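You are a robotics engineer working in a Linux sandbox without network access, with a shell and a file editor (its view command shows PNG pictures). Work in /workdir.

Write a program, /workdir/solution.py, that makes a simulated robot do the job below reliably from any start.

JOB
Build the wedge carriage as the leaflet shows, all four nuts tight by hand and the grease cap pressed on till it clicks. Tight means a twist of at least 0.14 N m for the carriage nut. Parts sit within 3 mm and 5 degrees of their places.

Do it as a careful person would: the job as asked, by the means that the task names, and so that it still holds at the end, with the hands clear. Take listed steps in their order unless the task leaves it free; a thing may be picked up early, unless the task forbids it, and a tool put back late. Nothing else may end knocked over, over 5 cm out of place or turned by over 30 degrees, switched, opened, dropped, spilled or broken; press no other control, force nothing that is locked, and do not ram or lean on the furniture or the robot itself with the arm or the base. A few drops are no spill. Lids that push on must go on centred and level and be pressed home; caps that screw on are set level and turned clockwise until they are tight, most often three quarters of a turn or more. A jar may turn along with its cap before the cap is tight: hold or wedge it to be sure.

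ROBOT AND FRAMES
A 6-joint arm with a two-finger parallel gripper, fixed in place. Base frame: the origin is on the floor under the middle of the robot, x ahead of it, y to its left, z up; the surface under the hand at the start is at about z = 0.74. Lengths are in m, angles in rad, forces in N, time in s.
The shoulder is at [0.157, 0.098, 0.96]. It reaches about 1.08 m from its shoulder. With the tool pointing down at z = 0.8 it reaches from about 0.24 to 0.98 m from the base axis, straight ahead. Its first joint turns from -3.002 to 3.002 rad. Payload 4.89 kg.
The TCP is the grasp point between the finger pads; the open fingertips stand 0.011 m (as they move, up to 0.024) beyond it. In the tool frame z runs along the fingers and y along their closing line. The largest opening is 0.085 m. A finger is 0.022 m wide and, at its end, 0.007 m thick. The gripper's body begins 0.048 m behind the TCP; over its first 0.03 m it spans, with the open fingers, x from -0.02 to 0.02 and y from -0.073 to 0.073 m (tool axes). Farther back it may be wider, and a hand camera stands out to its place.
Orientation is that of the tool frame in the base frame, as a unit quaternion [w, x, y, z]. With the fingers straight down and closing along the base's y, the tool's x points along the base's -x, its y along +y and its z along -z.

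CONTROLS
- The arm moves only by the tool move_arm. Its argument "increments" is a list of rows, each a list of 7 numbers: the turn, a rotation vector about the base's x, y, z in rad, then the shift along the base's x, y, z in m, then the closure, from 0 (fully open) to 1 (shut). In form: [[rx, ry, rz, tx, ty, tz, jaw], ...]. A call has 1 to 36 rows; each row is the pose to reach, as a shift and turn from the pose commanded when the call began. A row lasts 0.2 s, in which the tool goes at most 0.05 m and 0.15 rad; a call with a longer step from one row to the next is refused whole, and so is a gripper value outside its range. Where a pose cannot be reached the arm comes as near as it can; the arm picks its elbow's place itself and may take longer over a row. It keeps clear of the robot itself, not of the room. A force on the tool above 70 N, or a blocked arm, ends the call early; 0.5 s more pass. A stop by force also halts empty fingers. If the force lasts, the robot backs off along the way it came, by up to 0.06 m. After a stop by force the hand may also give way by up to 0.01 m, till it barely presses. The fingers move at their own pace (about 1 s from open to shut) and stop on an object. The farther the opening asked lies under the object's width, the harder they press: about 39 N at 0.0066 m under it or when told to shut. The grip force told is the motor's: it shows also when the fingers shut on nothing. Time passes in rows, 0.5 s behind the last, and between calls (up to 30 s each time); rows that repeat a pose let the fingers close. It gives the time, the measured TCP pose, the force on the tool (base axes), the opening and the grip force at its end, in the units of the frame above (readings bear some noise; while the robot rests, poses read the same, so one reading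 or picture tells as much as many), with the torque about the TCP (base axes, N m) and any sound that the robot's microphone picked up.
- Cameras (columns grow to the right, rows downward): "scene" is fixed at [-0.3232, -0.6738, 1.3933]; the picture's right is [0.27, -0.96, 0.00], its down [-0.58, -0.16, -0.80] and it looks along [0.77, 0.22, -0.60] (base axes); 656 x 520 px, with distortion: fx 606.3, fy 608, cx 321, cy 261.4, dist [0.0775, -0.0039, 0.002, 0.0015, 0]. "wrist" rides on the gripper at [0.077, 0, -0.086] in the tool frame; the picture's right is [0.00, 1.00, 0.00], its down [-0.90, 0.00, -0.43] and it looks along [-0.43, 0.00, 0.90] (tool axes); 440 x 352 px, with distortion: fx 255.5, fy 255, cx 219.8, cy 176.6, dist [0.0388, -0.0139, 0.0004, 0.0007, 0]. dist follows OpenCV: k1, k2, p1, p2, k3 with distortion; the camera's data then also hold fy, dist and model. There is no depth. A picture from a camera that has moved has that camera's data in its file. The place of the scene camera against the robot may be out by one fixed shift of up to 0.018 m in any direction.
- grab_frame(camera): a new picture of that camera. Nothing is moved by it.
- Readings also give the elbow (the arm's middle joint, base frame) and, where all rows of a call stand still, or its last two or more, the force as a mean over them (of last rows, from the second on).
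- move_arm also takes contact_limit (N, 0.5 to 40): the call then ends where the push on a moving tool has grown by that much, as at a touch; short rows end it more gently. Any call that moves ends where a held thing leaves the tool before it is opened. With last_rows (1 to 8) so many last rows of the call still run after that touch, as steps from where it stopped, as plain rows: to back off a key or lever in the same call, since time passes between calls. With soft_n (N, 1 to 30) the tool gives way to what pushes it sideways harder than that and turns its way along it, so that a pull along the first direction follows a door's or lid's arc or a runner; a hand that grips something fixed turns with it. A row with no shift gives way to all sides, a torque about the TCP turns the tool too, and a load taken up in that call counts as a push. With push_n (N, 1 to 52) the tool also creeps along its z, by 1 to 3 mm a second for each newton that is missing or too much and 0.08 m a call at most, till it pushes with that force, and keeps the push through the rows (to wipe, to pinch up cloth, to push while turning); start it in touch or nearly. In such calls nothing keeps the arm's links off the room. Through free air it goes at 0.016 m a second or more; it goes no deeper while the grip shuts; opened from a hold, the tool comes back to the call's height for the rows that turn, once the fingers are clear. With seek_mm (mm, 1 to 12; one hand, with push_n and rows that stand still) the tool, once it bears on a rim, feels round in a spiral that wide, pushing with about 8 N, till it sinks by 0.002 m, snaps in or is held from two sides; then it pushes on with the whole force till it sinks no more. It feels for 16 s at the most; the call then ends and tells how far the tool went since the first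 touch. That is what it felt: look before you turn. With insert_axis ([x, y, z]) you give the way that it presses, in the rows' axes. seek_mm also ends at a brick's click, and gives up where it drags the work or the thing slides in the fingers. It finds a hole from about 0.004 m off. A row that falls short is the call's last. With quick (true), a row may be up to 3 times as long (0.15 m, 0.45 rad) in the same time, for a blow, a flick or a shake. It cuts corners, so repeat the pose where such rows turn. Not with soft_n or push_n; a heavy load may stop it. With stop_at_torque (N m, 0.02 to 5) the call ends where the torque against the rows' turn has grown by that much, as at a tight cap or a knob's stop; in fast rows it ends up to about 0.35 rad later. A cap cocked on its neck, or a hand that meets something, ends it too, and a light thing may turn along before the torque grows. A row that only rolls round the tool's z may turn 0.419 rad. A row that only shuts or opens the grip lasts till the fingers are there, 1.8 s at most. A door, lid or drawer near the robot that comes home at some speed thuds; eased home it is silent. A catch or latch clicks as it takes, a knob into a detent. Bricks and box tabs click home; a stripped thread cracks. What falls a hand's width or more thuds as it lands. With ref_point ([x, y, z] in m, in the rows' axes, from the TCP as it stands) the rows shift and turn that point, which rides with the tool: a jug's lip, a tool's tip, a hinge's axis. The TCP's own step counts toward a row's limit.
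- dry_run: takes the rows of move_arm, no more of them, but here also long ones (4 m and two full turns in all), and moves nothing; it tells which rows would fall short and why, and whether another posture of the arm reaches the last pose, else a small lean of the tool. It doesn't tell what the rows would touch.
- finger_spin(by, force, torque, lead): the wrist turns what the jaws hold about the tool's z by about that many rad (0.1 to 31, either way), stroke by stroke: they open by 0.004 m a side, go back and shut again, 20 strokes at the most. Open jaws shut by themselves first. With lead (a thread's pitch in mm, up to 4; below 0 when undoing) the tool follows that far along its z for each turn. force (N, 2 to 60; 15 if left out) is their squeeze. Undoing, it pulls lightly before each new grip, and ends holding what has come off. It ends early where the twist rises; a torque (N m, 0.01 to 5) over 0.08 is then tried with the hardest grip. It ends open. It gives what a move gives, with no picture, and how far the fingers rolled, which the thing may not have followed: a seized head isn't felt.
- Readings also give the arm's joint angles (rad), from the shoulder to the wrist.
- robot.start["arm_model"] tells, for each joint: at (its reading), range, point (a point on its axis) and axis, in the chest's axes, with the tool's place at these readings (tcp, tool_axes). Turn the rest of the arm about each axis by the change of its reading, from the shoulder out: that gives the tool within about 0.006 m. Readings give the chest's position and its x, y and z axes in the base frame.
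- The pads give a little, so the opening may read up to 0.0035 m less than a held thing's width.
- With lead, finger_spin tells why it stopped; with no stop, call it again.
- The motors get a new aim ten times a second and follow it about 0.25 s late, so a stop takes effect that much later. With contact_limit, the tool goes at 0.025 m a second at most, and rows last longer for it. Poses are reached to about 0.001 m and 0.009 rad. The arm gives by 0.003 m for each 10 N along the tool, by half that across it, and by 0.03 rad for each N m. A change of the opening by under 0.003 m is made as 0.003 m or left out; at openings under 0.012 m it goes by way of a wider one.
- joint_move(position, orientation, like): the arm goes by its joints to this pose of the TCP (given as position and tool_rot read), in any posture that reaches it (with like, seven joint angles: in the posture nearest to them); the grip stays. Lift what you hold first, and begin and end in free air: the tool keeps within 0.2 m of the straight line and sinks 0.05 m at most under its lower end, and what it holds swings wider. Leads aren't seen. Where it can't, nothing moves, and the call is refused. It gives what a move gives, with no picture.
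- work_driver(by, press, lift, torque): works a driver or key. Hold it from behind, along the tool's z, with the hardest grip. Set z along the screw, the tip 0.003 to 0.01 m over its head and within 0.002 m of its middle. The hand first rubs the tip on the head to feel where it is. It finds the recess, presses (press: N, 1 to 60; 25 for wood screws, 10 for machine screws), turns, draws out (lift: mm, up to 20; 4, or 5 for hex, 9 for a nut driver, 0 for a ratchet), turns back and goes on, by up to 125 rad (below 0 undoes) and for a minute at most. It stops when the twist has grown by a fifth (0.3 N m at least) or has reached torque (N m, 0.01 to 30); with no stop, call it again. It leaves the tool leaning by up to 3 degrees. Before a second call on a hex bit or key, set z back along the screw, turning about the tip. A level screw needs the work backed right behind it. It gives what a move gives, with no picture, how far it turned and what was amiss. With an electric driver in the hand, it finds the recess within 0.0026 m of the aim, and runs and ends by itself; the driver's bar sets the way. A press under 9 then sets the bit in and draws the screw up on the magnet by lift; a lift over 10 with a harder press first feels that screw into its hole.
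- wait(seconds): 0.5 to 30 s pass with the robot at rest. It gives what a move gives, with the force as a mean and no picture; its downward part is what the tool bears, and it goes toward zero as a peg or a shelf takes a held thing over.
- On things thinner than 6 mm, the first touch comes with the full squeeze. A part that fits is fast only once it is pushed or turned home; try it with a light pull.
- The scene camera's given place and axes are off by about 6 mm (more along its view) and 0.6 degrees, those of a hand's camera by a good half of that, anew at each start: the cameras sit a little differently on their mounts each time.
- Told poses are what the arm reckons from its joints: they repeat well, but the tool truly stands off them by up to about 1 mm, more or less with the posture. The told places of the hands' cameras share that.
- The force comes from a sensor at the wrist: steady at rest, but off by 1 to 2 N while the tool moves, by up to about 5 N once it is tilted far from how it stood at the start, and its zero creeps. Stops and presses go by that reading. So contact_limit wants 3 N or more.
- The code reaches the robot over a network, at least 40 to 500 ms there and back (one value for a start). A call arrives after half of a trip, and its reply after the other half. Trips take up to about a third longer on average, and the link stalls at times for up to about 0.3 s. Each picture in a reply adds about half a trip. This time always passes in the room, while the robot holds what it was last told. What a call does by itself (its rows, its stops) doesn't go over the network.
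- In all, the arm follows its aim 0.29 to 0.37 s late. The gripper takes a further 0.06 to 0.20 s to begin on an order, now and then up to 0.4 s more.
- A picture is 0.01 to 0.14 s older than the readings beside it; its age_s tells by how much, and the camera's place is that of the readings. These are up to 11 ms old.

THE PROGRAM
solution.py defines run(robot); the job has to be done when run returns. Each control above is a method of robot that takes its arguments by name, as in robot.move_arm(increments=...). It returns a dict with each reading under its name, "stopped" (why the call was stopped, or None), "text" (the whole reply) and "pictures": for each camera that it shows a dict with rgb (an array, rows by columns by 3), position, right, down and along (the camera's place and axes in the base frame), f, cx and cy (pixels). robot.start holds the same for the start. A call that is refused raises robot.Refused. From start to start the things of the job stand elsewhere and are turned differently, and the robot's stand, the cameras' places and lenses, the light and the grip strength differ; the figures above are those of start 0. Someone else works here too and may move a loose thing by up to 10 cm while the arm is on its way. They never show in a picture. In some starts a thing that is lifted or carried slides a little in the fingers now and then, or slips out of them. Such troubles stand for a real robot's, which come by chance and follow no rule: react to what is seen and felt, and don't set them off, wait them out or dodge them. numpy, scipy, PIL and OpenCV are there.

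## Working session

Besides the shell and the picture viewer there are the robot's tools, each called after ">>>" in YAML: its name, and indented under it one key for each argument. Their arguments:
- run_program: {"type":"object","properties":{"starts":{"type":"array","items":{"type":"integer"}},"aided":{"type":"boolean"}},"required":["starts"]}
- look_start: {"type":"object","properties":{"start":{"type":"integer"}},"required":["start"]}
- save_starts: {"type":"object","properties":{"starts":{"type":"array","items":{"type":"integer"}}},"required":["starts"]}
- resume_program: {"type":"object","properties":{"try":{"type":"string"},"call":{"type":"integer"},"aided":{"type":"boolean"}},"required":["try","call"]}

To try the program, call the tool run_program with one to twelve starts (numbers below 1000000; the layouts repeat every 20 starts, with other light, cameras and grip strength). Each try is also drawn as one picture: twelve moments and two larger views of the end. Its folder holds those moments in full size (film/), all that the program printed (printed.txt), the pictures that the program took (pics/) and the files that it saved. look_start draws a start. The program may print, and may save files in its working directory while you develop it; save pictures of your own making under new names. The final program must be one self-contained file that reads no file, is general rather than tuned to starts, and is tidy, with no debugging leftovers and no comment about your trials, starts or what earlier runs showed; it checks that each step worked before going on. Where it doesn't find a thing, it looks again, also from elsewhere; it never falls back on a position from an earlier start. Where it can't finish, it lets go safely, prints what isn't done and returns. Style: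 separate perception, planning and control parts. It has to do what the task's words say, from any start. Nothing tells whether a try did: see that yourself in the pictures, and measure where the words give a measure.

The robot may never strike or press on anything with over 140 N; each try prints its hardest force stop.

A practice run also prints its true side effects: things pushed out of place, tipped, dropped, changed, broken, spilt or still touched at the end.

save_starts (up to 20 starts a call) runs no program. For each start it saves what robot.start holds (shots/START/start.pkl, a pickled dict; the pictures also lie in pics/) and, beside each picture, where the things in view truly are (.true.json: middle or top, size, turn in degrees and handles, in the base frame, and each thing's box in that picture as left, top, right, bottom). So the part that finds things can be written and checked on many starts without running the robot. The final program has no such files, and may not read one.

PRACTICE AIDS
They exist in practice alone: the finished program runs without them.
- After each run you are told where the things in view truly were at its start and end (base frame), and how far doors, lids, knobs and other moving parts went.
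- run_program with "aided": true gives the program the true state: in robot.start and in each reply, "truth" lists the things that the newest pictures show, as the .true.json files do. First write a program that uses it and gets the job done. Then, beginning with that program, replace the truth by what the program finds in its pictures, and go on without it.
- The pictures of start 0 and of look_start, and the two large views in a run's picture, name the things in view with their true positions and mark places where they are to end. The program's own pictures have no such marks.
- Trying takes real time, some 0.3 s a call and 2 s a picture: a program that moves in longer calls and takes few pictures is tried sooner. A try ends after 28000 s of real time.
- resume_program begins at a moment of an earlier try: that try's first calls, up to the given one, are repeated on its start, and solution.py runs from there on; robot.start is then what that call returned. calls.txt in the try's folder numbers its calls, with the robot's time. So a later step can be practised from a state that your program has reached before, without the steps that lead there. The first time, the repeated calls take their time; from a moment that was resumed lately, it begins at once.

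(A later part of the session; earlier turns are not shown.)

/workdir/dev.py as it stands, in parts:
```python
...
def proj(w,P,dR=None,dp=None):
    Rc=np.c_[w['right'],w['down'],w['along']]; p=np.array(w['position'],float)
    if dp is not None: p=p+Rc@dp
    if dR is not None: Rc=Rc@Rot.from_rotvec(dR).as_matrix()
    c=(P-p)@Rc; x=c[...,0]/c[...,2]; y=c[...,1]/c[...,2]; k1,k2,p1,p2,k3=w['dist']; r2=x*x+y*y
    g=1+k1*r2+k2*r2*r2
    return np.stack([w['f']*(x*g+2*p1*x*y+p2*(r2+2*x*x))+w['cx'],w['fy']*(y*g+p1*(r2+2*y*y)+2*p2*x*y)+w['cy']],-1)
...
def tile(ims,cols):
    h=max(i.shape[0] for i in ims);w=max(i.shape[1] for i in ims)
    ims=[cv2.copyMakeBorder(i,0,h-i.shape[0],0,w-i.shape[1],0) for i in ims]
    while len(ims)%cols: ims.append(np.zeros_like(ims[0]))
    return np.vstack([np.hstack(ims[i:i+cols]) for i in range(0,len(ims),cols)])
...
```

View /workdir/tmp/a.png

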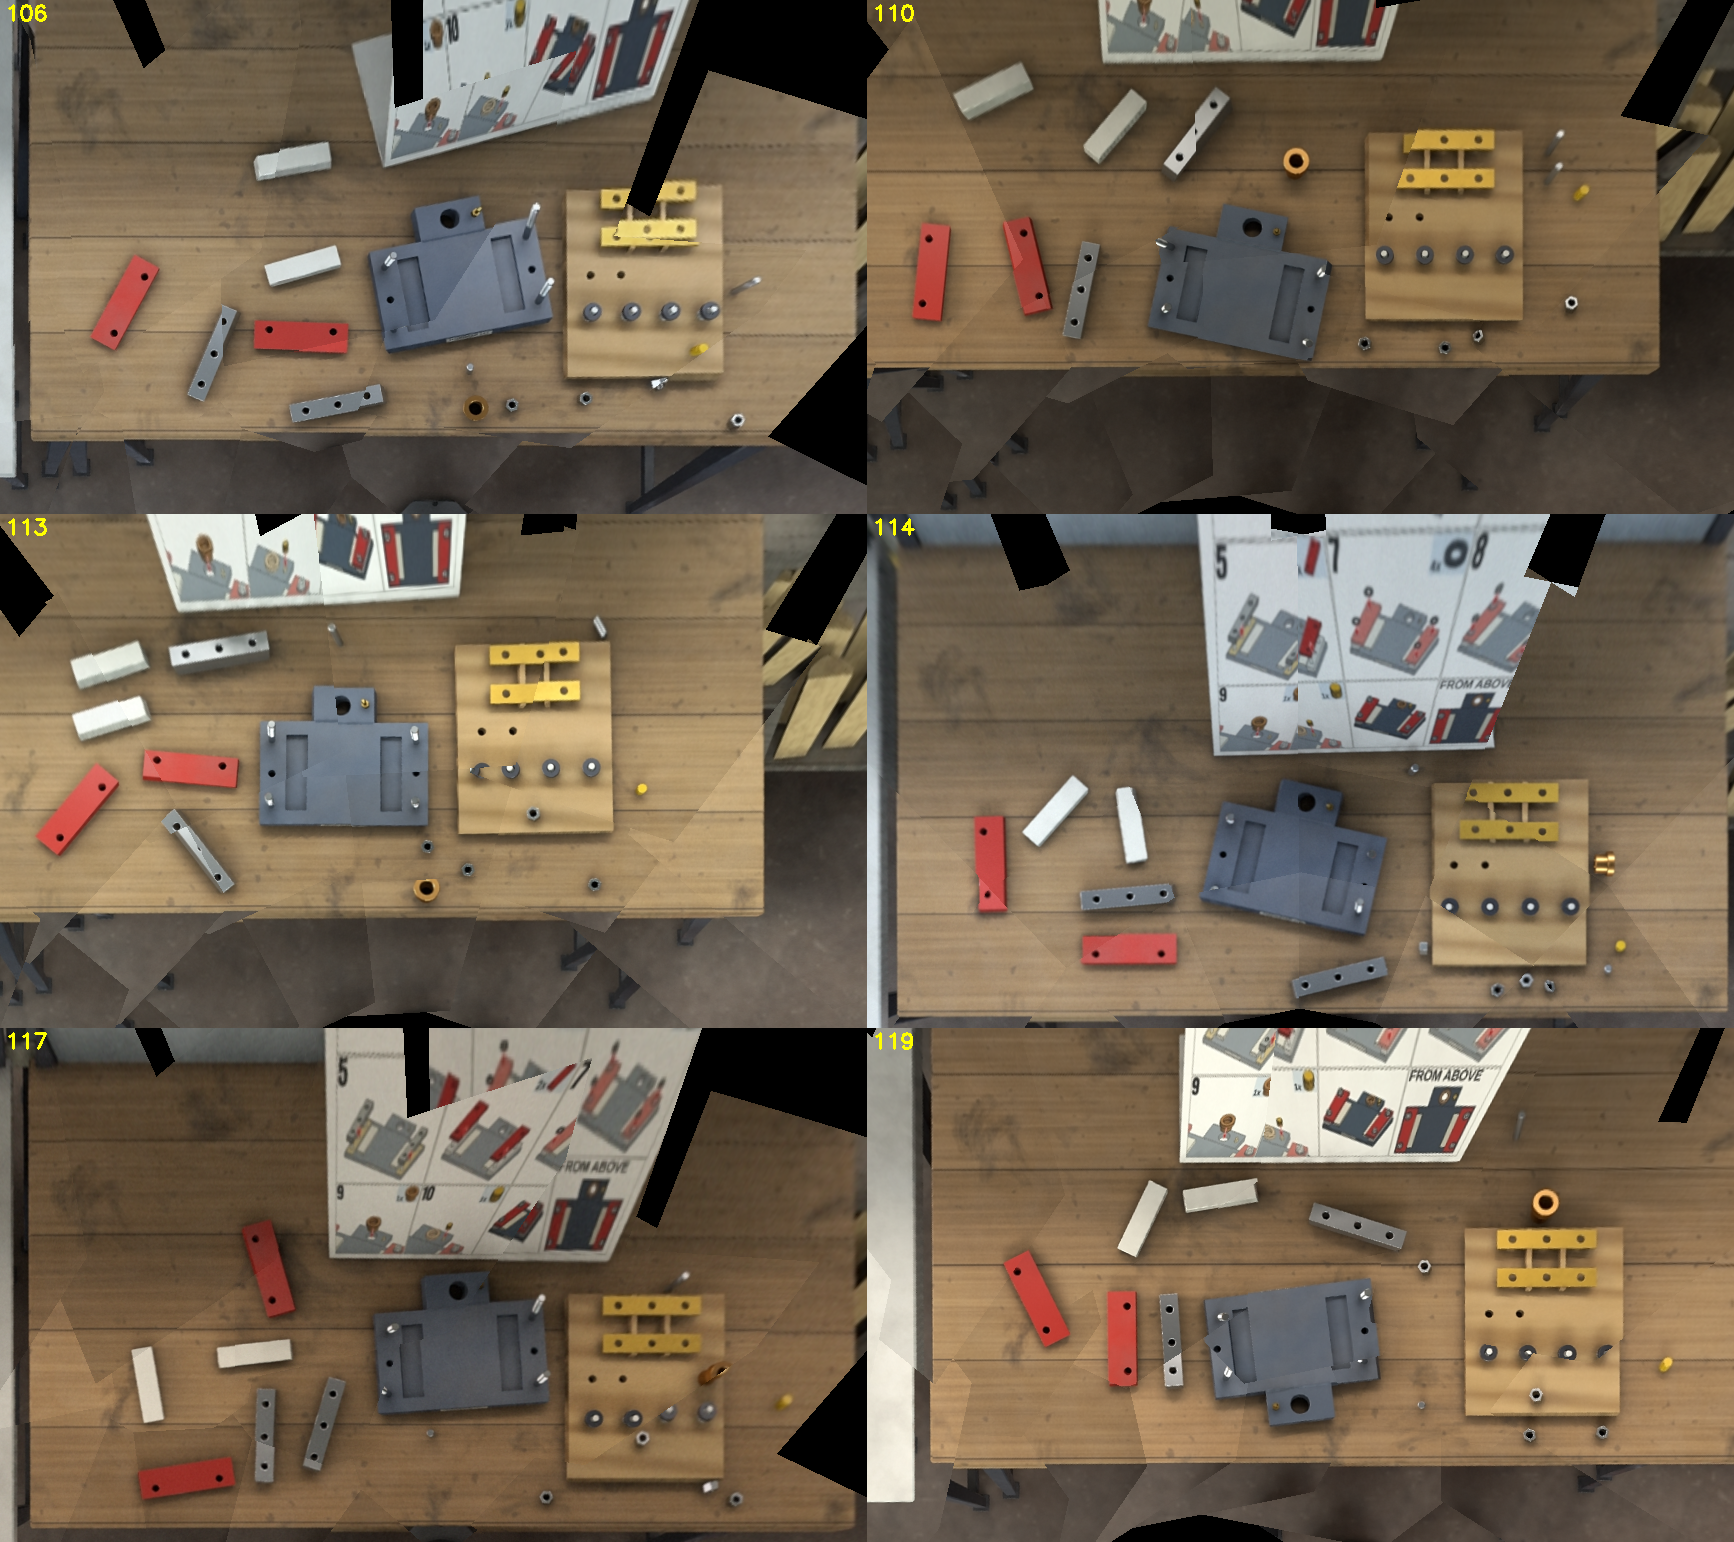

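```bash
cd /workdir; cat > tmp/col.py <<'EOF'
import sys,glob; sys.path.insert(0,'.')
from dev import *
from collections import defaultdict
D=defaultdict(list)
def feat(c): l=np.log(np.array(c,float)+4); return np.array([l[...,0]-l[...,2],l[...,0]-l[...,1],l.mean(-1)])
for s in range(100,120):
    L=pickle.load(open(glob.glob(f'runs/00[45]_start{s}/log.pkl')[0],'rb'))
    T=json.load(open(f'shots/{s-100}/pics/000_scene.true.json'))['things']
    row=[]
    for tag,w,d,t in L:
        im=cv2.GaussianBlur(w['rgb'].astype(np.float32),(0,0),0.8)
        fing=feat(np.r_[im[250:256,99:103].reshape(-1,3),im[250:256,343:347].reshape(-1,3)].mean(0))
        F=feat(im[:214:3,::3].reshape(-1,3)); m=(F[0]>0.25)&(F[0]<0.8)&(F[1]<0.4)&(F[1]>0.05)
        wood=np.median(F[:,m],axis=1) if m.sum()>500 else None
        if wood is None: continue
        D['finger abs'].append(fing); D['wood abs'].append(wood); D['wood-finger'].append(wood-fing); row.append(wood)
        for x in T:
            y=np.radians(x['yaw']); Rz=Rot.from_euler('z',y).as_matrix(); n=x['name']
            off={'carriage plate':[0,-0.02,0],'wear pad':[0,0,0],'spacer bar':[0,0.024,0],'keeper bar':[0,0,0],'brass shim':[0,0.024,0],'flanged bush':[0.014,0,0],'dowel pin':[0,0,0],'thick washer':[0.009,0,0]}[n]
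            if x['tilt']: continue
            P=np.r_[x['centre'][:2],x['foot_top_z'][1] if n!='carriage plate' else 0.755]+Rz@off
            dd=P-w['position']
            if dd@w['along']<0.7*np.linalg.norm(dd): continue
            u,v=proj(w,P)
            if 5<u<435 and 5<v<212: D[n].append(feat(im[int(round(v)),int(round(u))])-wood)
            if n=='brass shim':
                u,v=proj(w,P+Rz@[0,0,-0.01]+Rz@[0.0,0.065,0]); 
                if 5<u<435 and 5<v<212: D['board'].append(feat(im[int(round(v)),int(round(u))])-wood)
    print(s,np.round(np.median(row,0),2),np.round(np.std(row,0),2),end=' | ')
print()
for k,v in D.items(): print(k,len(v)); print(np.round(np.percentile(v,[0.5,5,50,95,99.5],axis=0).T,2).tolist())
EOF
python3 tmp/col.py
```

```text
100 [0.55 0.22 4.44] [0.11 0.03 0.13] | 101 [0.48 0.19 4.68] [0.01 0.   0.09] | 102 [0.51 0.19 4.69] [0.01 0.01 0.15] | 103 [0.44 0.15 4.62] [0.01 0.   0.14] | 104 [0.58 0.21 4.33] [0.1  0.03 0.14] | 105 [0.62 0.26 4.52] [0.07 0.02 0.18] | 106 [0.4  0.15 4.76] [0.   0.   0.07] | 107 [0.45 0.21 4.6 ] [0.01 0.   0.15] | 108 [0.42 0.13 4.59] [0.01 0.   0.16] | 109 [0.29 0.16 4.38] [0.13 0.03 0.19] | 110 [0.55 0.21 4.46] [0.13 0.04 0.26] | 111 [0.38 0.15 4.46] [0.01 0.   0.12] | 112 [0.48 0.2  4.63] [0.01 0.01 0.08] | 113 [0.46 0.16 4.86] [0.01 0.   0.1 ] | 114 [0.38 0.15 4.73] [0.01 0.   0.17] | 115 [0.42 0.16 4.89] [0.01 0.   0.07] | 116 [0.33 0.17 4.35] [0.14 0.04 0.22] | 117 [0.57 0.23 4.35] [0.1  0.02 0.14] | 118 [0.64 0.28 4.51] [0.14 0.04 0.19] | 119 [0.54 0.22 4.68] [0.07 0.02 0.15] | 
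finger abs 427
[[-0.14, -0.11, 0.05, 0.18, 0.25], [-0.08, -0.06, 0.01, 0.09, 0.12], [3.78, 3.94, 4.33, 4.62, 4.77]]
wood abs 427
[[0.27, 0.29, 0.46, 0.62, 0.67], [0.13, 0.14, 0.18, 0.26, 0.29], [3.98, 4.21, 4.59, 4.9, 5.0]]
wood-finger 427
[[0.12, 0.21, 0.46, 0.52, 0.53], [0.07, 0.1, 0.18, 0.22, 0.23], [-0.36, -0.15, 0.27, 0.65, 0.81]]
thick washer 186
[[-0.63, -0.58, -0.47, -0.09, 0.15], [-0.24, -0.22, -0.18, -0.04, 0.02], [-0.69, -0.55, -0.1, 0.5, 0.69]]
dowel pin 99
[[-0.54, -0.52, -0.41, -0.15, 0.01], [-0.23, -0.21, -0.17, -0.05, 0.01], [-0.3, -0.1, 0.32, 0.87, 1.06]]
brass shim 75
[[0.36, 0.45, 0.57, 0.65, 0.67], [-0.07, -0.01, 0.01, 0.03, 0.04], [-0.2, -0.13, 0.16, 0.37, 0.42]]
board 76
[[-0.01, -0.0, 0.04, 0.1, 0.13], [-0.03, -0.02, 0.0, 0.03, 0.03], [-0.03, 0.05, 0.21, 0.44, 0.53]]
flanged bush 42
[[-0.1, -0.05, 0.36, 0.71, 1.03], [-0.14, -0.13, 0.1, 0.23, 0.27], [-0.97, -0.77, -0.03, 0.6, 0.66]]
carriage plate 113
[[-0.72, -0.72, -0.69, -0.61, -0.34], [-0.3, -0.3, -0.28, -0.24, -0.16], [-0.16, -0.11, 0.05, 0.29, 0.7]]
spacer bar 173
[[-0.54, -0.53, -0.5, -0.35, -0.24], [-0.24, -0.23, -0.21, -0.16, -0.12], [-0.13, -0.03, 0.31, 0.88, 1.32]]
wear pad 156
[[-0.46, -0.45, -0.43, -0.41, -0.2], [-0.21, -0.2, -0.19, -0.17, -0.13], [0.37, 0.53, 0.72, 0.94, 0.99]]
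keeper bar 161
[[0.18, 0.29, 0.56, 0.73, 0.85], [0.42, 0.53, 0.74, 0.88, 0.93], [-0.43, -0.25, -0.08, 0.28, 0.58]]
```

```bash
cd /workdir; cat > tmp/tr.py <<'EOF'
import sys,glob; sys.path.insert(0,'.')
from dev import *
A={}
for s in range(100,120):
    L=pickle.load(open(glob.glob(f'runs/00[45]_start{s}/log.pkl')[0],'rb'))
    T={}
    for tag,w,d,t in L:
        for x in t: T[(x['name'],round(x['centre'][0],2),round(x['centre'][1],2))]=x
    A[s-100]=list(T.values())
    print(s,[(k[0][-3:],v['centre'],v['tilt'],v['yaw']) if v['tilt'] else (k[0][-3:],v['centre'][2]) for k,v in T.items() if k[0] in('carriage nut','grease cap')], {k[0] for k in T}-{'carriage plate','wear pad','dowel pin','brass shim','spacer bar','keeper bar','thick washer','flanged bush','carriage nut','grease cap'})
print({v['name']:(v['size'],v['foot_top_z']) for v in T.values()})
pickle.dump(A,open('truth.pkl','wb'))
EOF
python3 tmp/tr.py
```

```text
100 [] set()
101 [] set()
102 [] set()
103 [] set()
104 [] set()
105 [] set()
106 [] set()
107 [] set()
108 [] set()
109 [] set()
110 [] set()
111 [] set()
112 [] set()
113 [] set()
114 [] set()
115 [] set()
116 [] set()
117 [('nut', 0.745)] set()
118 [] set()
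119 [] set()
{'carriage plate': ([0.25, 0.2, 0.059], [0.74, 0.799]), 'wear pad': ([0.03, 0.11, 0.013], [0.74, 0.753]), 'dowel pin': ([0.01, 0.01, 0.028], [0.74, 0.768]), 'brass shim': ([0.026, 0.14, 0.002], [0.762, 0.763]), 'spacer bar': ([0.026, 0.14, 0.018], [0.74, 0.758]), 'keeper bar': ([0.042, 0.14, 0.01], [0.74, 0.75]), 'thick washer': ([0.025, 0.025, 0.004], [0.762, 0.766]), 'flanged bush': ([0.036, 0.036, 0.023], [0.74, 0.763])}
```

```bash
cd /workdir; mkdir -p src; cat > src/a_parts.py <<'EOF'
"""Builds the wedge carriage: pads, dowels, shims, spacers, keepers, washers, nuts, bush, cap.

Sections: geometry, the parts, perception, planning, control, the job.
Lengths are in m and angles in rad. A pose is a 4 x 4 matrix; a part's frame has its origin in
the middle of its underside, z along its axis and x along its length.
"""
import copy
from dataclasses import dataclass, field

import cv2
import numpy as np
from scipy import ndimage
from scipy.optimize import least_squares
from scipy.spatial.transform import Rotation

MM = 0.001
DEG = np.pi / 180
UP = np.array([0.0, 0.0, 1.0])


# ======================================================================================
# Geometry
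# ======================================================================================

def turn(vector):
    return Rotation.from_rotvec(vector).as_matrix()


def turn_of(axes):
    return Rotation.from_matrix(axes).as_rotvec()


def make_pose(place=(0, 0, 0), axes=None):
    pose = np.eye(4)
    pose[:3, 3] = place
    if axes is not None:
        pose[:3, :3] = axes
    return pose


def flat_pose(x, y, z, yaw=0.0):
    return make_pose((x, y, z), turn(yaw * UP))


def shifted(pose, by):
    return make_pose(pose[:3, 3] + by, pose[:3, :3])


def carry(pose, points):
    """Points given in a pose's frame, in the frame around it."""
    return np.asarray(points) @ pose[:3, :3].T + pose[:3, 3]


def inverse(pose):
    return make_pose(-pose[:3, 3] @ pose[:3, :3], pose[:3, :3].T)


def heading(yaw):
    return np.array([np.cos(yaw), np.sin(yaw), 0.0])


def bearing(vector):
    return float(np.arctan2(vector[1], vector[0]))


def wrap(angle, period=2 * np.pi):
    return (angle + period / 2) % period - period / 2


def apart(a, b):
    """The distance of two points, seen from above."""
    return float(np.hypot(a[0] - b[0], a[1] - b[1]))


def ring(radius, z, x=0.0, y=0.0, corners=32):
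    angles = np.arange(corners) * 2 * np.pi / corners
    return np.c_[x + radius * np.cos(angles), y + radius * np.sin(angles), np.full(corners, z)]


def drum(radius, low, high, x=0.0, y=0.0, corners=32):
    return np.vstack([ring(radius, z, x, y, corners) for z in (low, high)])


def block(length, width, low, high, x=0.0, y=0.0):
    return np.array([(x + i * length / 2, y + j * width / 2, z)
                     for z in (low, high) for i, j in ((-1, -1), (1, -1), (1, 1), (-1, 1))])


# ======================================================================================
# The parts
# ======================================================================================

# A pixel's tone is (warmth, redness, lightness), all against the wood's. A cue tells which
# way the tone changes from beside a face onto it.
COLD, GOLD, RED = (-1.0, 0.0, 0.0), (1.0, 0.0, 0.0), (0.0, 1.0, 0.0)
LIGHT, DARK, ANY = (0.0, 0.0, 1.0), (0.0, 0.0, -0.6), (0.0, 0.0, 0.0)


@dataclass
class Face:
    """A convex piece whose outline shows in a picture. A mark lies flat on another piece."""
    corners: np.ndarray
    cue: tuple
    mark: bool = False


@dataclass
class Kind:
    name: str
    count: int
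    size: tuple
    colour: str
    faces: list
    period: float = 0.0     # the turn about z after which it looks the same; 0 if round

    @property
    def height(self):
        return self.size[2]

    @property
    def is_bar(self):
        return self.size[0] > 2 * self.size[1]


def holes(xs, y, z, radius, cue=DARK):
    return [Face(ring(radius, z, x, y), cue, mark=True) for x in xs]


BENCH_Z = 0.74
PLATE_TOP = 15 * MM
STUD_TOP = 58.5 * MM
STUD_X, STUD_Y = 108 * MM, 48 * MM
POCKET_X = 72 * MM
BORE = (0.0, 100 * MM)
NIPPLE = (36 * MM, 100 * MM)
KEEPER_HOLES_Y = 8 * MM
BOARD_TOP = 14 * MM
STUDS = [(i * STUD_X, j * STUD_Y) for i in (-1, 1) for j in (-1, 1)]

PLATE = Kind("carriage plate", 1, (0.25, 0.15, PLATE_TOP), "blue", [
    Face(block(0.25, 0.15, 0, PLATE_TOP), COLD),
    Face(block(0.096, 0.08, 0, PLATE_TOP, 0, 0.085), COLD),
    *holes([BORE[0]], BORE[1], PLATE_TOP, 14.15 * MM),
    *holes([-STUD_X, STUD_X], 0, PLATE_TOP, 5.1 * MM)], 2 * np.pi)
PAD = Kind("wear pad", 2, (0.11, 0.03, 12.5 * MM), "grey", [
    Face(block(0.11, 0.03, 0, 12.3 * MM), LIGHT)], np.pi)
DOWEL = Kind("dowel pin", 2, (0.01, 0.01, 0.028), "grey", [Face(ring(4.7 * MM, 27.5 * MM), COLD)])
SHIM = Kind("brass shim", 2, (0.14, 0.026, 1.5 * MM), "gold", [
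    Face(block(0.14, 0.026, 0.5 * MM, 1.5 * MM), GOLD),
    *holes([-STUD_Y, 0, STUD_Y], 0, 1.5 * MM, 5.5 * MM, COLD)], np.pi)
SPACER = Kind("spacer bar", 2, (0.14, 0.026, 0.018), "grey", [
    Face(block(0.14, 0.026, 17.8 * MM, 17.8 * MM), COLD),
    *holes([-STUD_Y, 0, STUD_Y], 0, 17.6 * MM, 5.35 * MM)], np.pi)
KEEPER = Kind("keeper bar", 2, (0.14, 0.042, 0.01), "red", [
    Face(block(0.14, 0.042, 0, 0.01), RED),
    *holes([-STUD_Y, STUD_Y], KEEPER_HOLES_Y, 9.8 * MM, 5.5 * MM)], 2 * np.pi)
WASHER = Kind("thick washer", 4, (0.025, 0.025, 0.004), "grey", [Face(drum(12.5 * MM, 0, 0.004), COLD)])
NUT = Kind("carriage nut", 4, (19.6 * MM, 0.017, 0.01), "grey", [
    Face(ring(9.85 * MM, 0.01, corners=6), COLD), *holes([0], 0, 0.01, 5.25 * MM)], np.pi / 3)
BUSH = Kind("flanged bush", 1, (0.036, 0.036, 22.5 * MM), "gold", [
    Face(drum(0.018, 21 * MM, 22 * MM), GOLD), *holes([0], 0, 22 * MM, 10.05 * MM)])
CAP = Kind("grease cap", 1, (0.014, 0.014, 0.012), "gold", [Face(drum(0.007, 0, 0.012), GOLD)])
EOF
cat > src/b_see.py <<'EOF'


# ======================================================================================
# Perception
# ======================================================================================

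def finger_reach(opening):
    """How far the fingertips stand beyond the TCP at this opening."""
    link = 57 * MM
    return 24.3 * MM - link + np.sqrt(link ** 2 - (opening / 2 - 5.3 * MM) ** 2)


def finger_hulls(opening):
    """Convex pieces, in the tool's frame, that hold the fingers and their links."""
    tip, half = finger_reach(opening), opening / 2
    pieces = [[(12, half - 0.6 * MM, tip + MM), (12, half + 9 * MM, tip + MM),
               (14, half + 17 * MM, tip - 16 * MM), (14, half + 20 * MM, tip - 40 * MM),
               (12, half - 0.6 * MM, tip - 40 * MM)],
              [(20, half - 2 * MM, tip - 42 * MM), (20, half + 26 * MM, tip - 30 * MM),
               (20, 78 * MM, -45 * MM), (20, 78 * MM, -70 * MM), (20, min(half, 22 * MM) - 2 * MM, -70 * MM)]]
    hulls = [np.array([(sign * x * MM, side * y, z) for x, y, z in piece for sign in (-1, 1)])
             for piece in pieces for side in (-1, 1)]
    return hulls + [block(0.04, 0.06, -0.05, -0.06)]


class Picture:
    """A picture of the wrist camera, with the camera's pose and the pixels' tones."""

    def __init__(self, shot, tool, mount, opening):
        self.rgb = shot["rgb"].astype(np.float32)
        self.focal = np.array([shot["f"], shot.get("fy", shot["f"])])
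        self.middle = np.array([shot["cx"], shot["cy"]])
        self.dist = np.array(shot.get("dist", np.zeros(5)), float)
        self.tool = tool
        self.pose = tool @ mount
        self.free = np.zeros(self.rgb.shape[:2], np.uint8)
        self.free[3:-3, 3:-3] = 1
        self.free = self.without([carry(tool, hull) for hull in finger_hulls(opening)]).free
        self.tone = self._tones(opening)

    @property
    def place(self):
        return self.pose[:3, 3]

    def _tones(self, opening):
        """Tones against the wood's, which is told from the floor's by the fingers' grey."""
        logs = np.log(cv2.GaussianBlur(self.rgb, (0, 0), 0.7) + 4)
        tone = np.dstack([logs[..., 0] - logs[..., 2], logs[..., 0] - logs[..., 1], logs.mean(2)])
        pads = [(0.011, side * (opening / 2 + 3 * MM), finger_reach(opening) - back)
                for side in (-1, 1) for back in np.linspace(0.008, 0.032, 12)]
        grey = np.median(sample(tone, self.project(carry(self.tool, pads))), axis=0)
        seen = tone[::3, ::3][self.free[::3, ::3] > 0]
        over = seen - grey
        woody = seen[(over[:, 0] > 0.12) & (over[:, 0] < 0.7) & (over[:, 1] > 0.03)
                     & (over[:, 1] < 0.35) & (over[:, 2] > -0.7)]
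        if len(woody) < 0.04 * len(seen):
            return tone - (grey + (0.47, 0.18, 0.27)).astype(np.float32)
        warmth = np.percentile(woody[:, 0], 70)
        for _ in range(4):
            wood = np.median(woody[abs(woody[:, 0] - warmth) < 0.08], axis=0)
            warmth = wood[0]
        return tone - wood

    def project(self, points, pose=None):
        """Pixels of points; those far outside the view land outside the picture."""
        pose = self.pose if pose is None else pose
        local = (np.asarray(points) - pose[:3, 3]) @ pose[:3, :3]
        depth = np.maximum(local[..., 2], np.hypot(local[..., 0], local[..., 1]) / 1.6 + 1e-9)
        x, y = local[..., 0] / depth, local[..., 1] / depth
        k1, k2, p1, p2, k3 = self.dist
        r2 = x * x + y * y
        gain = 1 + r2 * (k1 + r2 * (k2 + r2 * k3))
        return np.stack([x * gain + 2 * p1 * x * y + p2 * (r2 + 2 * x * x),
                         y * gain + p1 * (r2 + 2 * y * y) + 2 * p2 * x * y], -1) * self.focal + self.middle

    def shows(self, pixels):
        return sample(self.free, pixels, cv2.INTER_NEAREST) > 0

    def without(self, hulls, margin=2):
        """The same picture with what lies behind these convex pieces left out."""
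        other = copy.copy(self)
        other.free = self.free.copy()
        for hull in hulls:
            outline = cv2.convexHull(np.round(self.project(hull)).astype(np.int32))
            cv2.fillConvexPoly(other.free, outline, 0)
            cv2.polylines(other.free, [outline], True, 0, 2 * margin)
        return other

    def from_tool(self):
        """The same picture with the tool's frame as the world: for what the hand holds."""
        other = copy.copy(self)
        other.pose, other.tool = inverse(self.tool) @ self.pose, np.eye(4)
        return other


def sample(image, pixels, how=cv2.INTER_LINEAR):
    """The image's values at pixels given as an array of shape (n, 2) or (n, m, 2)."""
    grid = np.asarray(pixels, np.float32)
    values = cv2.remap(image, grid if grid.ndim == 3 else grid[None], None, how)
    return values if grid.ndim == 3 else values[0]


# ---- fitting a part's edges -----------------------------------------------------------

def outline_points(faces, pose, picture, spacing=2.5):
    """Points along the edges that show: (in the part's frame, pixels, outward normals, face)."""
    outlines = []
    for face in faces:
        pixels = picture.project(carry(pose, face.corners)).astype(np.float32)
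        order = cv2.convexHull(pixels, returnPoints=False).ravel()
        outlines.append((face.corners[order], pixels[order]))
    eye = carry(inverse(pose), picture.place)
    found = []
    for index, (face, (corners, pixels)) in enumerate(zip(faces, outlines)):
        if face.mark and (eye[2] - corners[0, 2]) * (1 if corners[0, 2] > 0 else -1) < 0:
            continue
        steps = np.roll(pixels, -1, 0) - pixels
        lengths = np.linalg.norm(steps, axis=1) + 1e-6
        ends = np.cumsum(lengths)
        count = int(np.clip(ends[-1] / spacing, 12, 260))
        along = (np.arange(count) + 0.5) * ends[-1] / count
        side = np.searchsorted(ends, along)
        share = 1 - (ends[side] - along) / lengths[side]
        points = corners[side] + share[:, None] * (np.roll(corners, -1, 0) - corners)[side]
        at = picture.project(carry(pose, points))
        normals = steps[side][:, ::-1] * (1, -1) / lengths[side, None]
        keep = np.ones(count, bool)
        for other, (_, cover) in zip(faces, outlines):
            if other is not face and not other.mark and not face.mark:
                keep &= [cv2.pointPolygonTest(cover, tuple(p), True) < -1 for p in at.tolist()]
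        found.append((points[keep], at[keep], normals[keep], np.full(keep.sum(), index)))
    return [np.concatenate(column) for column in zip(*found)]


@dataclass
class Edges:
    """Where a picture has edges near a part's outline."""
    points: np.ndarray
    pixels: np.ndarray
    normals: np.ndarray
    face: np.ndarray
    tried: np.ndarray       # the face of each point that was in view
    total: int

    def errors(self, picture, pose, camera=None):
        return ((picture.project(carry(pose, self.points), camera) - self.pixels) * self.normals).sum(1)


def find_edges(faces, pose, picture, reach):
    """For each outline point, the clearest edge of the right kind within reach pixels of it."""
    points, pixels, normals, face = outline_points(faces, pose, picture)
    total = len(points)
    inside = picture.shows(pixels - normals) & picture.shows(pixels + normals) if total else []
    points, pixels, normals, face = points[inside], pixels[inside], normals[inside], face[inside]
    if not len(points):
        return Edges(points, pixels, normals, face, face, total)
    offsets = np.arange(-reach - 1.5, reach + 1.51, 0.25)
    line = pixels[:, None] + offsets[None, :, None] * normals[:, None]
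    sideways = normals[:, None, ::-1] * (1, -1)
    colour = sum(sample(picture.rgb, line + k * sideways, cv2.INTER_CUBIC) for k in (-1, 0, 1)) / 3
    tone = sum(sample(picture.tone, line + k * sideways) for k in (-0.7, 0.7)) / 2
    strength = np.linalg.norm(colour[:, 8:-2] - colour[:, 2:-8], axis=2)
    cues = np.array([f.cue for f in faces])[face]
    suits = (((tone[:, :-10] - tone[:, 10:]) * cues[:, None]).sum(2) > 0.06) | ~cues.any(1)[:, None]
    offsets = offsets[5:-5]
    before, here, after = strength[:, :-2], strength[:, 1:-1], strength[:, 2:]
    peaks = (here >= before) & (here > after) & (here > 6) & suits[:, 1:-1]
    worth = peaks * here * np.exp(-0.5 * (offsets[1:-1] / reach) ** 2)
    best, rows = worth.argmax(1), np.arange(len(points))
    a, b, c = before[rows, best], here[rows, best], after[rows, best]
    offset = offsets[1:-1][best] + 0.125 * (a - c) / np.minimum(a - 2 * b + c, -1e-6)
    hit = worth[rows, best] > 0
    return Edges(points[hit], (pixels + offset[:, None] * normals)[hit], normals[hit], face[hit], face, total)


def nudged(pose, change, pivot=(0, 0, 0)):
    """A pose shifted by change[:3] and turned by change[3:] about a point of its own."""
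    centre = carry(pose, pivot)
    axes = turn(change[3:])
    return make_pose(centre + change[:3] + axes @ (pose[:3, 3] - centre), axes @ pose[:3, :3])


def robust_solve(errors, count, softness):
    """Gauss-Newton over unknowns scaled to their expected size; far-off errors count little."""
    x = np.zeros(count)
    for _ in range(4):
        now = errors(x)
        slope = np.column_stack([(errors(x + 1e-3 * step) - now) / 1e-3 for step in np.eye(count)])
        weight = 1 / (1 + (now / softness) ** 2)
        x -= np.linalg.solve(slope.T @ (slope * weight[:, None]) + np.eye(count), slope.T @ (weight * now) + x)
    return x


@dataclass
class Fit:
    pose: np.ndarray
    match: float        # the share of the outline in view that lies on edges
    worst: float        # the same for the face that does worst
    seen: float         # the share of the outline that is in view


def fit_shape(faces, pose, pictures, spread, reaches=(6, 3, 1.5, 1.5)):
    """Moves a pose till the outline lies on the edges; spread says how free its six axes are."""
    spread = np.asarray(spread, float)
    free = np.diag(spread)[:, spread > 0]
    pivot = faces[0].corners.mean(0)
    start, change = pose, np.zeros(free.shape[1])
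    for reach in reaches:
        edges = [find_edges(faces, pose, picture, reach) for picture in pictures]

        def errors(x):
            tried = nudged(start, free @ (change + x), pivot)
            return np.concatenate([e.errors(p, tried) for e, p in zip(edges, pictures)] + [change + x])

        change = change + robust_solve(errors, len(change), max(0.35, reach / 4))
        pose = nudged(start, free @ change, pivot)
    good = np.concatenate([e.face[abs(e.errors(p, pose)) < 0.9] for e, p in zip(edges, pictures)])
    tried = np.concatenate([e.tried for e in edges])
    shares = [np.sum(good == k) / np.sum(tried == k) for k in set(tried) if np.sum(tried == k) >= 8]
    return Fit(pose, len(good) / max(len(tried), 1), min(shares, default=0.0),
               len(tried) / max(sum(e.total for e in edges), 1))


def fit_mount(plate, pictures):
    """The camera's true pose on the hand, and the plate's, from pictures of the plate."""
    mount = inverse(pictures[0].tool) @ pictures[0].pose
    spread = np.array([0.01, 0.01, 0.004, 0, 0, 0.05, 0.01, 0.01, 0.01, 0.02, 0.02, 0.02])
    for reach in (8, 5, 3, 1.5, 1.5):
        edges = [find_edges(PLATE.faces, plate, picture, reach) for picture in pictures]

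        def errors(x):
            there, camera = nudged(plate, (x * spread)[:6]), nudged(mount, (x * spread)[6:])
            return np.concatenate([e.errors(p, there, p.tool @ camera) for e, p in zip(edges, pictures)])

        change = robust_solve(errors, 12, max(0.35, reach / 3)) * spread
        plate, mount = nudged(plate, change[:6]), nudged(mount, change[6:])
        for picture in pictures:
            picture.pose = picture.tool @ mount
    match = np.sum(abs(errors(change / np.maximum(spread, 1e-9) * 0)) < 0.9) / sum(len(e.tried) for e in edges)
    return mount, plate, match


# ---- maps of the bench ----------------------------------------------------------------

def ramp(value, low, high):
    return np.clip((value - low) / (high - low), 0, 1)


def colours(tone):
    """How much each pixel is of each colour, from 0 to 1."""
    warmth, redness, lightness = tone[..., 0], tone[..., 1], tone[..., 2]
    lit = ramp(lightness, -1.5, -1.0)
    red = ramp(redness, 0.25, 0.45)
    return {"blue": ramp(-warmth, 0.5, 0.62),
            "grey": ramp(-warmth, 0.14, 0.34) * lit,
            "white": ramp(-warmth, 0.2, 0.34) * ramp(lightness, 0.1, 0.4),
            "red": red,
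            "gold": ramp(warmth, 0.16, 0.36) * (1 - red) * lit,
            "wood": ramp(-abs(warmth), -0.22, -0.13) * (1 - red) * lit,
            "dark": ramp(-lightness, 0.6, 1.2)}


class TopView:
    """Pictures laid over each other on one level, so that what lies on that level is sharp."""

    def __init__(self, pictures, centre, half, z, cell):
        self.z, self.cell = z, cell
        self.corner = np.asarray(centre[:2]) - half
        steps = np.arange(0, 2 * half, cell)
        xs, ys = np.meshgrid(self.corner[0] + steps, self.corner[1] + steps)
        points = np.dstack([xs, ys, np.full_like(xs, z)]).astype(np.float32)
        total, self.weight = {}, np.zeros(xs.shape, np.float32)
        for picture in pictures:
            distance = np.linalg.norm(points - picture.place.astype(np.float32), axis=2)
            near = distance < 2.2 * (picture.place[2] - z)
            if not near.any():
                continue
            box = ndimage.find_objects(near.astype(np.uint8))[0]
            pixels = picture.project(points[box])
            weight = (picture.shows(pixels) & near[box]) * (0.3 / distance[box]) ** 6
            self.weight[box] += weight
            for name, value in colours(sample(picture.tone, pixels)).items():
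                total.setdefault(name, np.zeros_like(self.weight))[box] += weight * value
        self.known = (self.weight > 0).astype(np.float32)
        self.maps = {name: total.get(name, 0) / (self.weight + 1e-12) for name in colours(np.zeros(3))}

    def place_of(self, row, column):
        return np.r_[self.corner + np.array([column, row]) * self.cell, self.z]

    def cell_of(self, points):
        return (np.asarray(points)[..., :2] - self.corner) / self.cell

    def stencil(self, hulls, yaw, margin=0.0):
        """The footprint of convex pieces, grown by a margin, as a square mask about their origin."""
        half = int((max(np.hypot(*h[:, :2].T).max() for h in hulls) + 0.02) / self.cell) + 1
        mask = np.zeros((2 * half + 1, 2 * half + 1), np.uint8)
        for hull in hulls:
            cells = carry(flat_pose(0, 0, 0, yaw), hull)[:, :2] / self.cell + half
            cv2.fillConvexPoly(mask, cv2.convexHull(np.round(cells * 16).astype(np.int32)), 1, shift=4)
        return (ndimage.distance_transform_edt(1 - mask) * self.cell <= margin).astype(np.float32)

    def mean_under(self, values, stencil):
        return cv2.filter2D(values.astype(np.float32), -1, stencil / stencil.sum(), borderType=cv2.BORDER_CONSTANT)

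    def peaks(self, score, least, distance):
        """The cells where a score peaks, best first and no two of them close."""
        score, found = score.copy(), []
        while score.max() > least and len(found) < 40:
            row, column = np.unravel_index(score.argmax(), score.shape)
            found.append((float(score[row, column]), int(row), int(column)))
            cv2.circle(score, (int(column), int(row)), int(distance / self.cell), -1, -1)
        return found

    def matches(self, hulls, colour, period, step, least, distance):
        """(score, place, yaw) where a footprint is of this colour and its surroundings are not."""
        yaws = np.arange(0, period - 1e-6, step) if period else [0.0]
        values, scores = self.maps[colour], []
        for yaw in yaws:
            inner = self.stencil(hulls, yaw)
            around = self.stencil(hulls, yaw, 0.012) - self.stencil(hulls, yaw, 0.003)
            scores.append(self.mean_under(values, inner) - self.mean_under(values, around))
        which = np.argmax(scores, 0)
        return [(score, self.place_of(row, column), yaws[which[row, column]])
                for score, row, column in self.peaks(np.max(scores, 0), least, distance)]
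EOF
cat > build.sh <<'EOF'
#!/bin/bash
cd /workdir; cat src/[a-z]_*.py > main.py
EOF
chmod +x build.sh; ./build.sh
cat > off.py <<'EOF'
import glob,pickle,json,time
from main import *
from dev import tile
np.set_printoptions(precision=4,suppress=True,linewidth=200)
NOM=make_pose((0.077,0,-0.0855),np.array([[0,1,0],[-0.9026,0,-0.4304],[-0.4304,0,0.9026]]).T)
NOM[:3,:3]=Rotation.from_matrix(NOM[:3,:3]).as_matrix()
def toolof(w,d):
    Rc=Rotation.from_matrix(np.c_[w['right'],w['down'],w['along']]).as_matrix()
    return make_pose(d['position'],Rc@NOM[:3,:3].T)
def pics(L,tag,mount=NOM): return [Picture(w,toolof(w,d),mount,d['width']) for t,w,d,*_ in L if t==tag]
def survey(s): return pickle.load(open(glob.glob(f'runs/00[45]_start{s}/log.pkl')[0],'rb'))
def truth(s): return json.load(open(f'shots/{s%20}/pics/000_scene.true.json'))['things']
def show(p,items=(),s=2,dim=True):
    im=np.clip(p.rgb[:,:,::-1],0,255).astype(np.uint8).copy()
    if dim: im[p.free==0]=im[p.free==0]//2+np.array([60,0,60],np.uint8)
    im=cv2.resize(im,None,fx=s,fy=s,interpolation=cv2.INTER_CUBIC)
    for faces,pose in items:
        for u in outline_points(faces,pose,p)[1]: cv2.circle(im,tuple(np.round((u+0.5)*s-0.5).astype(int).tolist()),1 if s>2 else 0,(0,255,0),-1)
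    return im
EOF
cat > tmp/t1.py <<'EOF'
import sys; sys.path.insert(0,'.')
from off import *
L=pickle.load(open('runs/003_start0/log.pkl','rb'))
P=pics(L,'plate'); t=time.time()
m,pl,q=fit_mount(flat_pose(0.47,-0.381,0.74,-132*DEG),P); print(m[:3,3],pl[:3,3],bearing(pl[:,0])/DEG,q,time.time()-t)
for sub in ([0,1,3,14,15,16],[0,1,2,3,13,15],[0,1,2,3]):
    Q=pics(L,'plate'); m2,pl2,q=fit_mount(flat_pose(0.47,-0.381,0.74,-132*DEG),[Q[i] for i in sub]); print((m2-m)[:3,3]*1000,turn_of(m2[:3,:3]@m[:3,:3].T)*1000,pl2[:3,3],q)
pickle.dump(m,open('tmp/mount0.pkl','wb'))
J=pics(L,'jaw',m)
cv2.imwrite('tmp/a.png',tile([show(J[i],[(PLATE.faces,pl)],1.5) for i in (7,1,2,3,5,6)],3))
EOF
python3 tmp/t1.py
```

```text
[ 0.0795 -0.0009 -0.0906] [ 0.4673 -0.3828  0.7406] -133.59782675836666 0.9393326592517695 0.42943811416625977
[-0.2996  0.4214 -0.2523] [0.4559 1.1272 3.2595] [ 0.4675 -0.3827  0.7407] 0.9351806036615536
[-0.5123  0.4917 -0.2214] [0.7601 1.8772 3.3834] [ 0.4674 -0.3827  0.7407] 0.9466532460996477
[-0.3936  1.0383  2.6158] [1.0743 1.4692 8.0741] [ 0.4675 -0.3828  0.738 ] 0.9311926605504587
```

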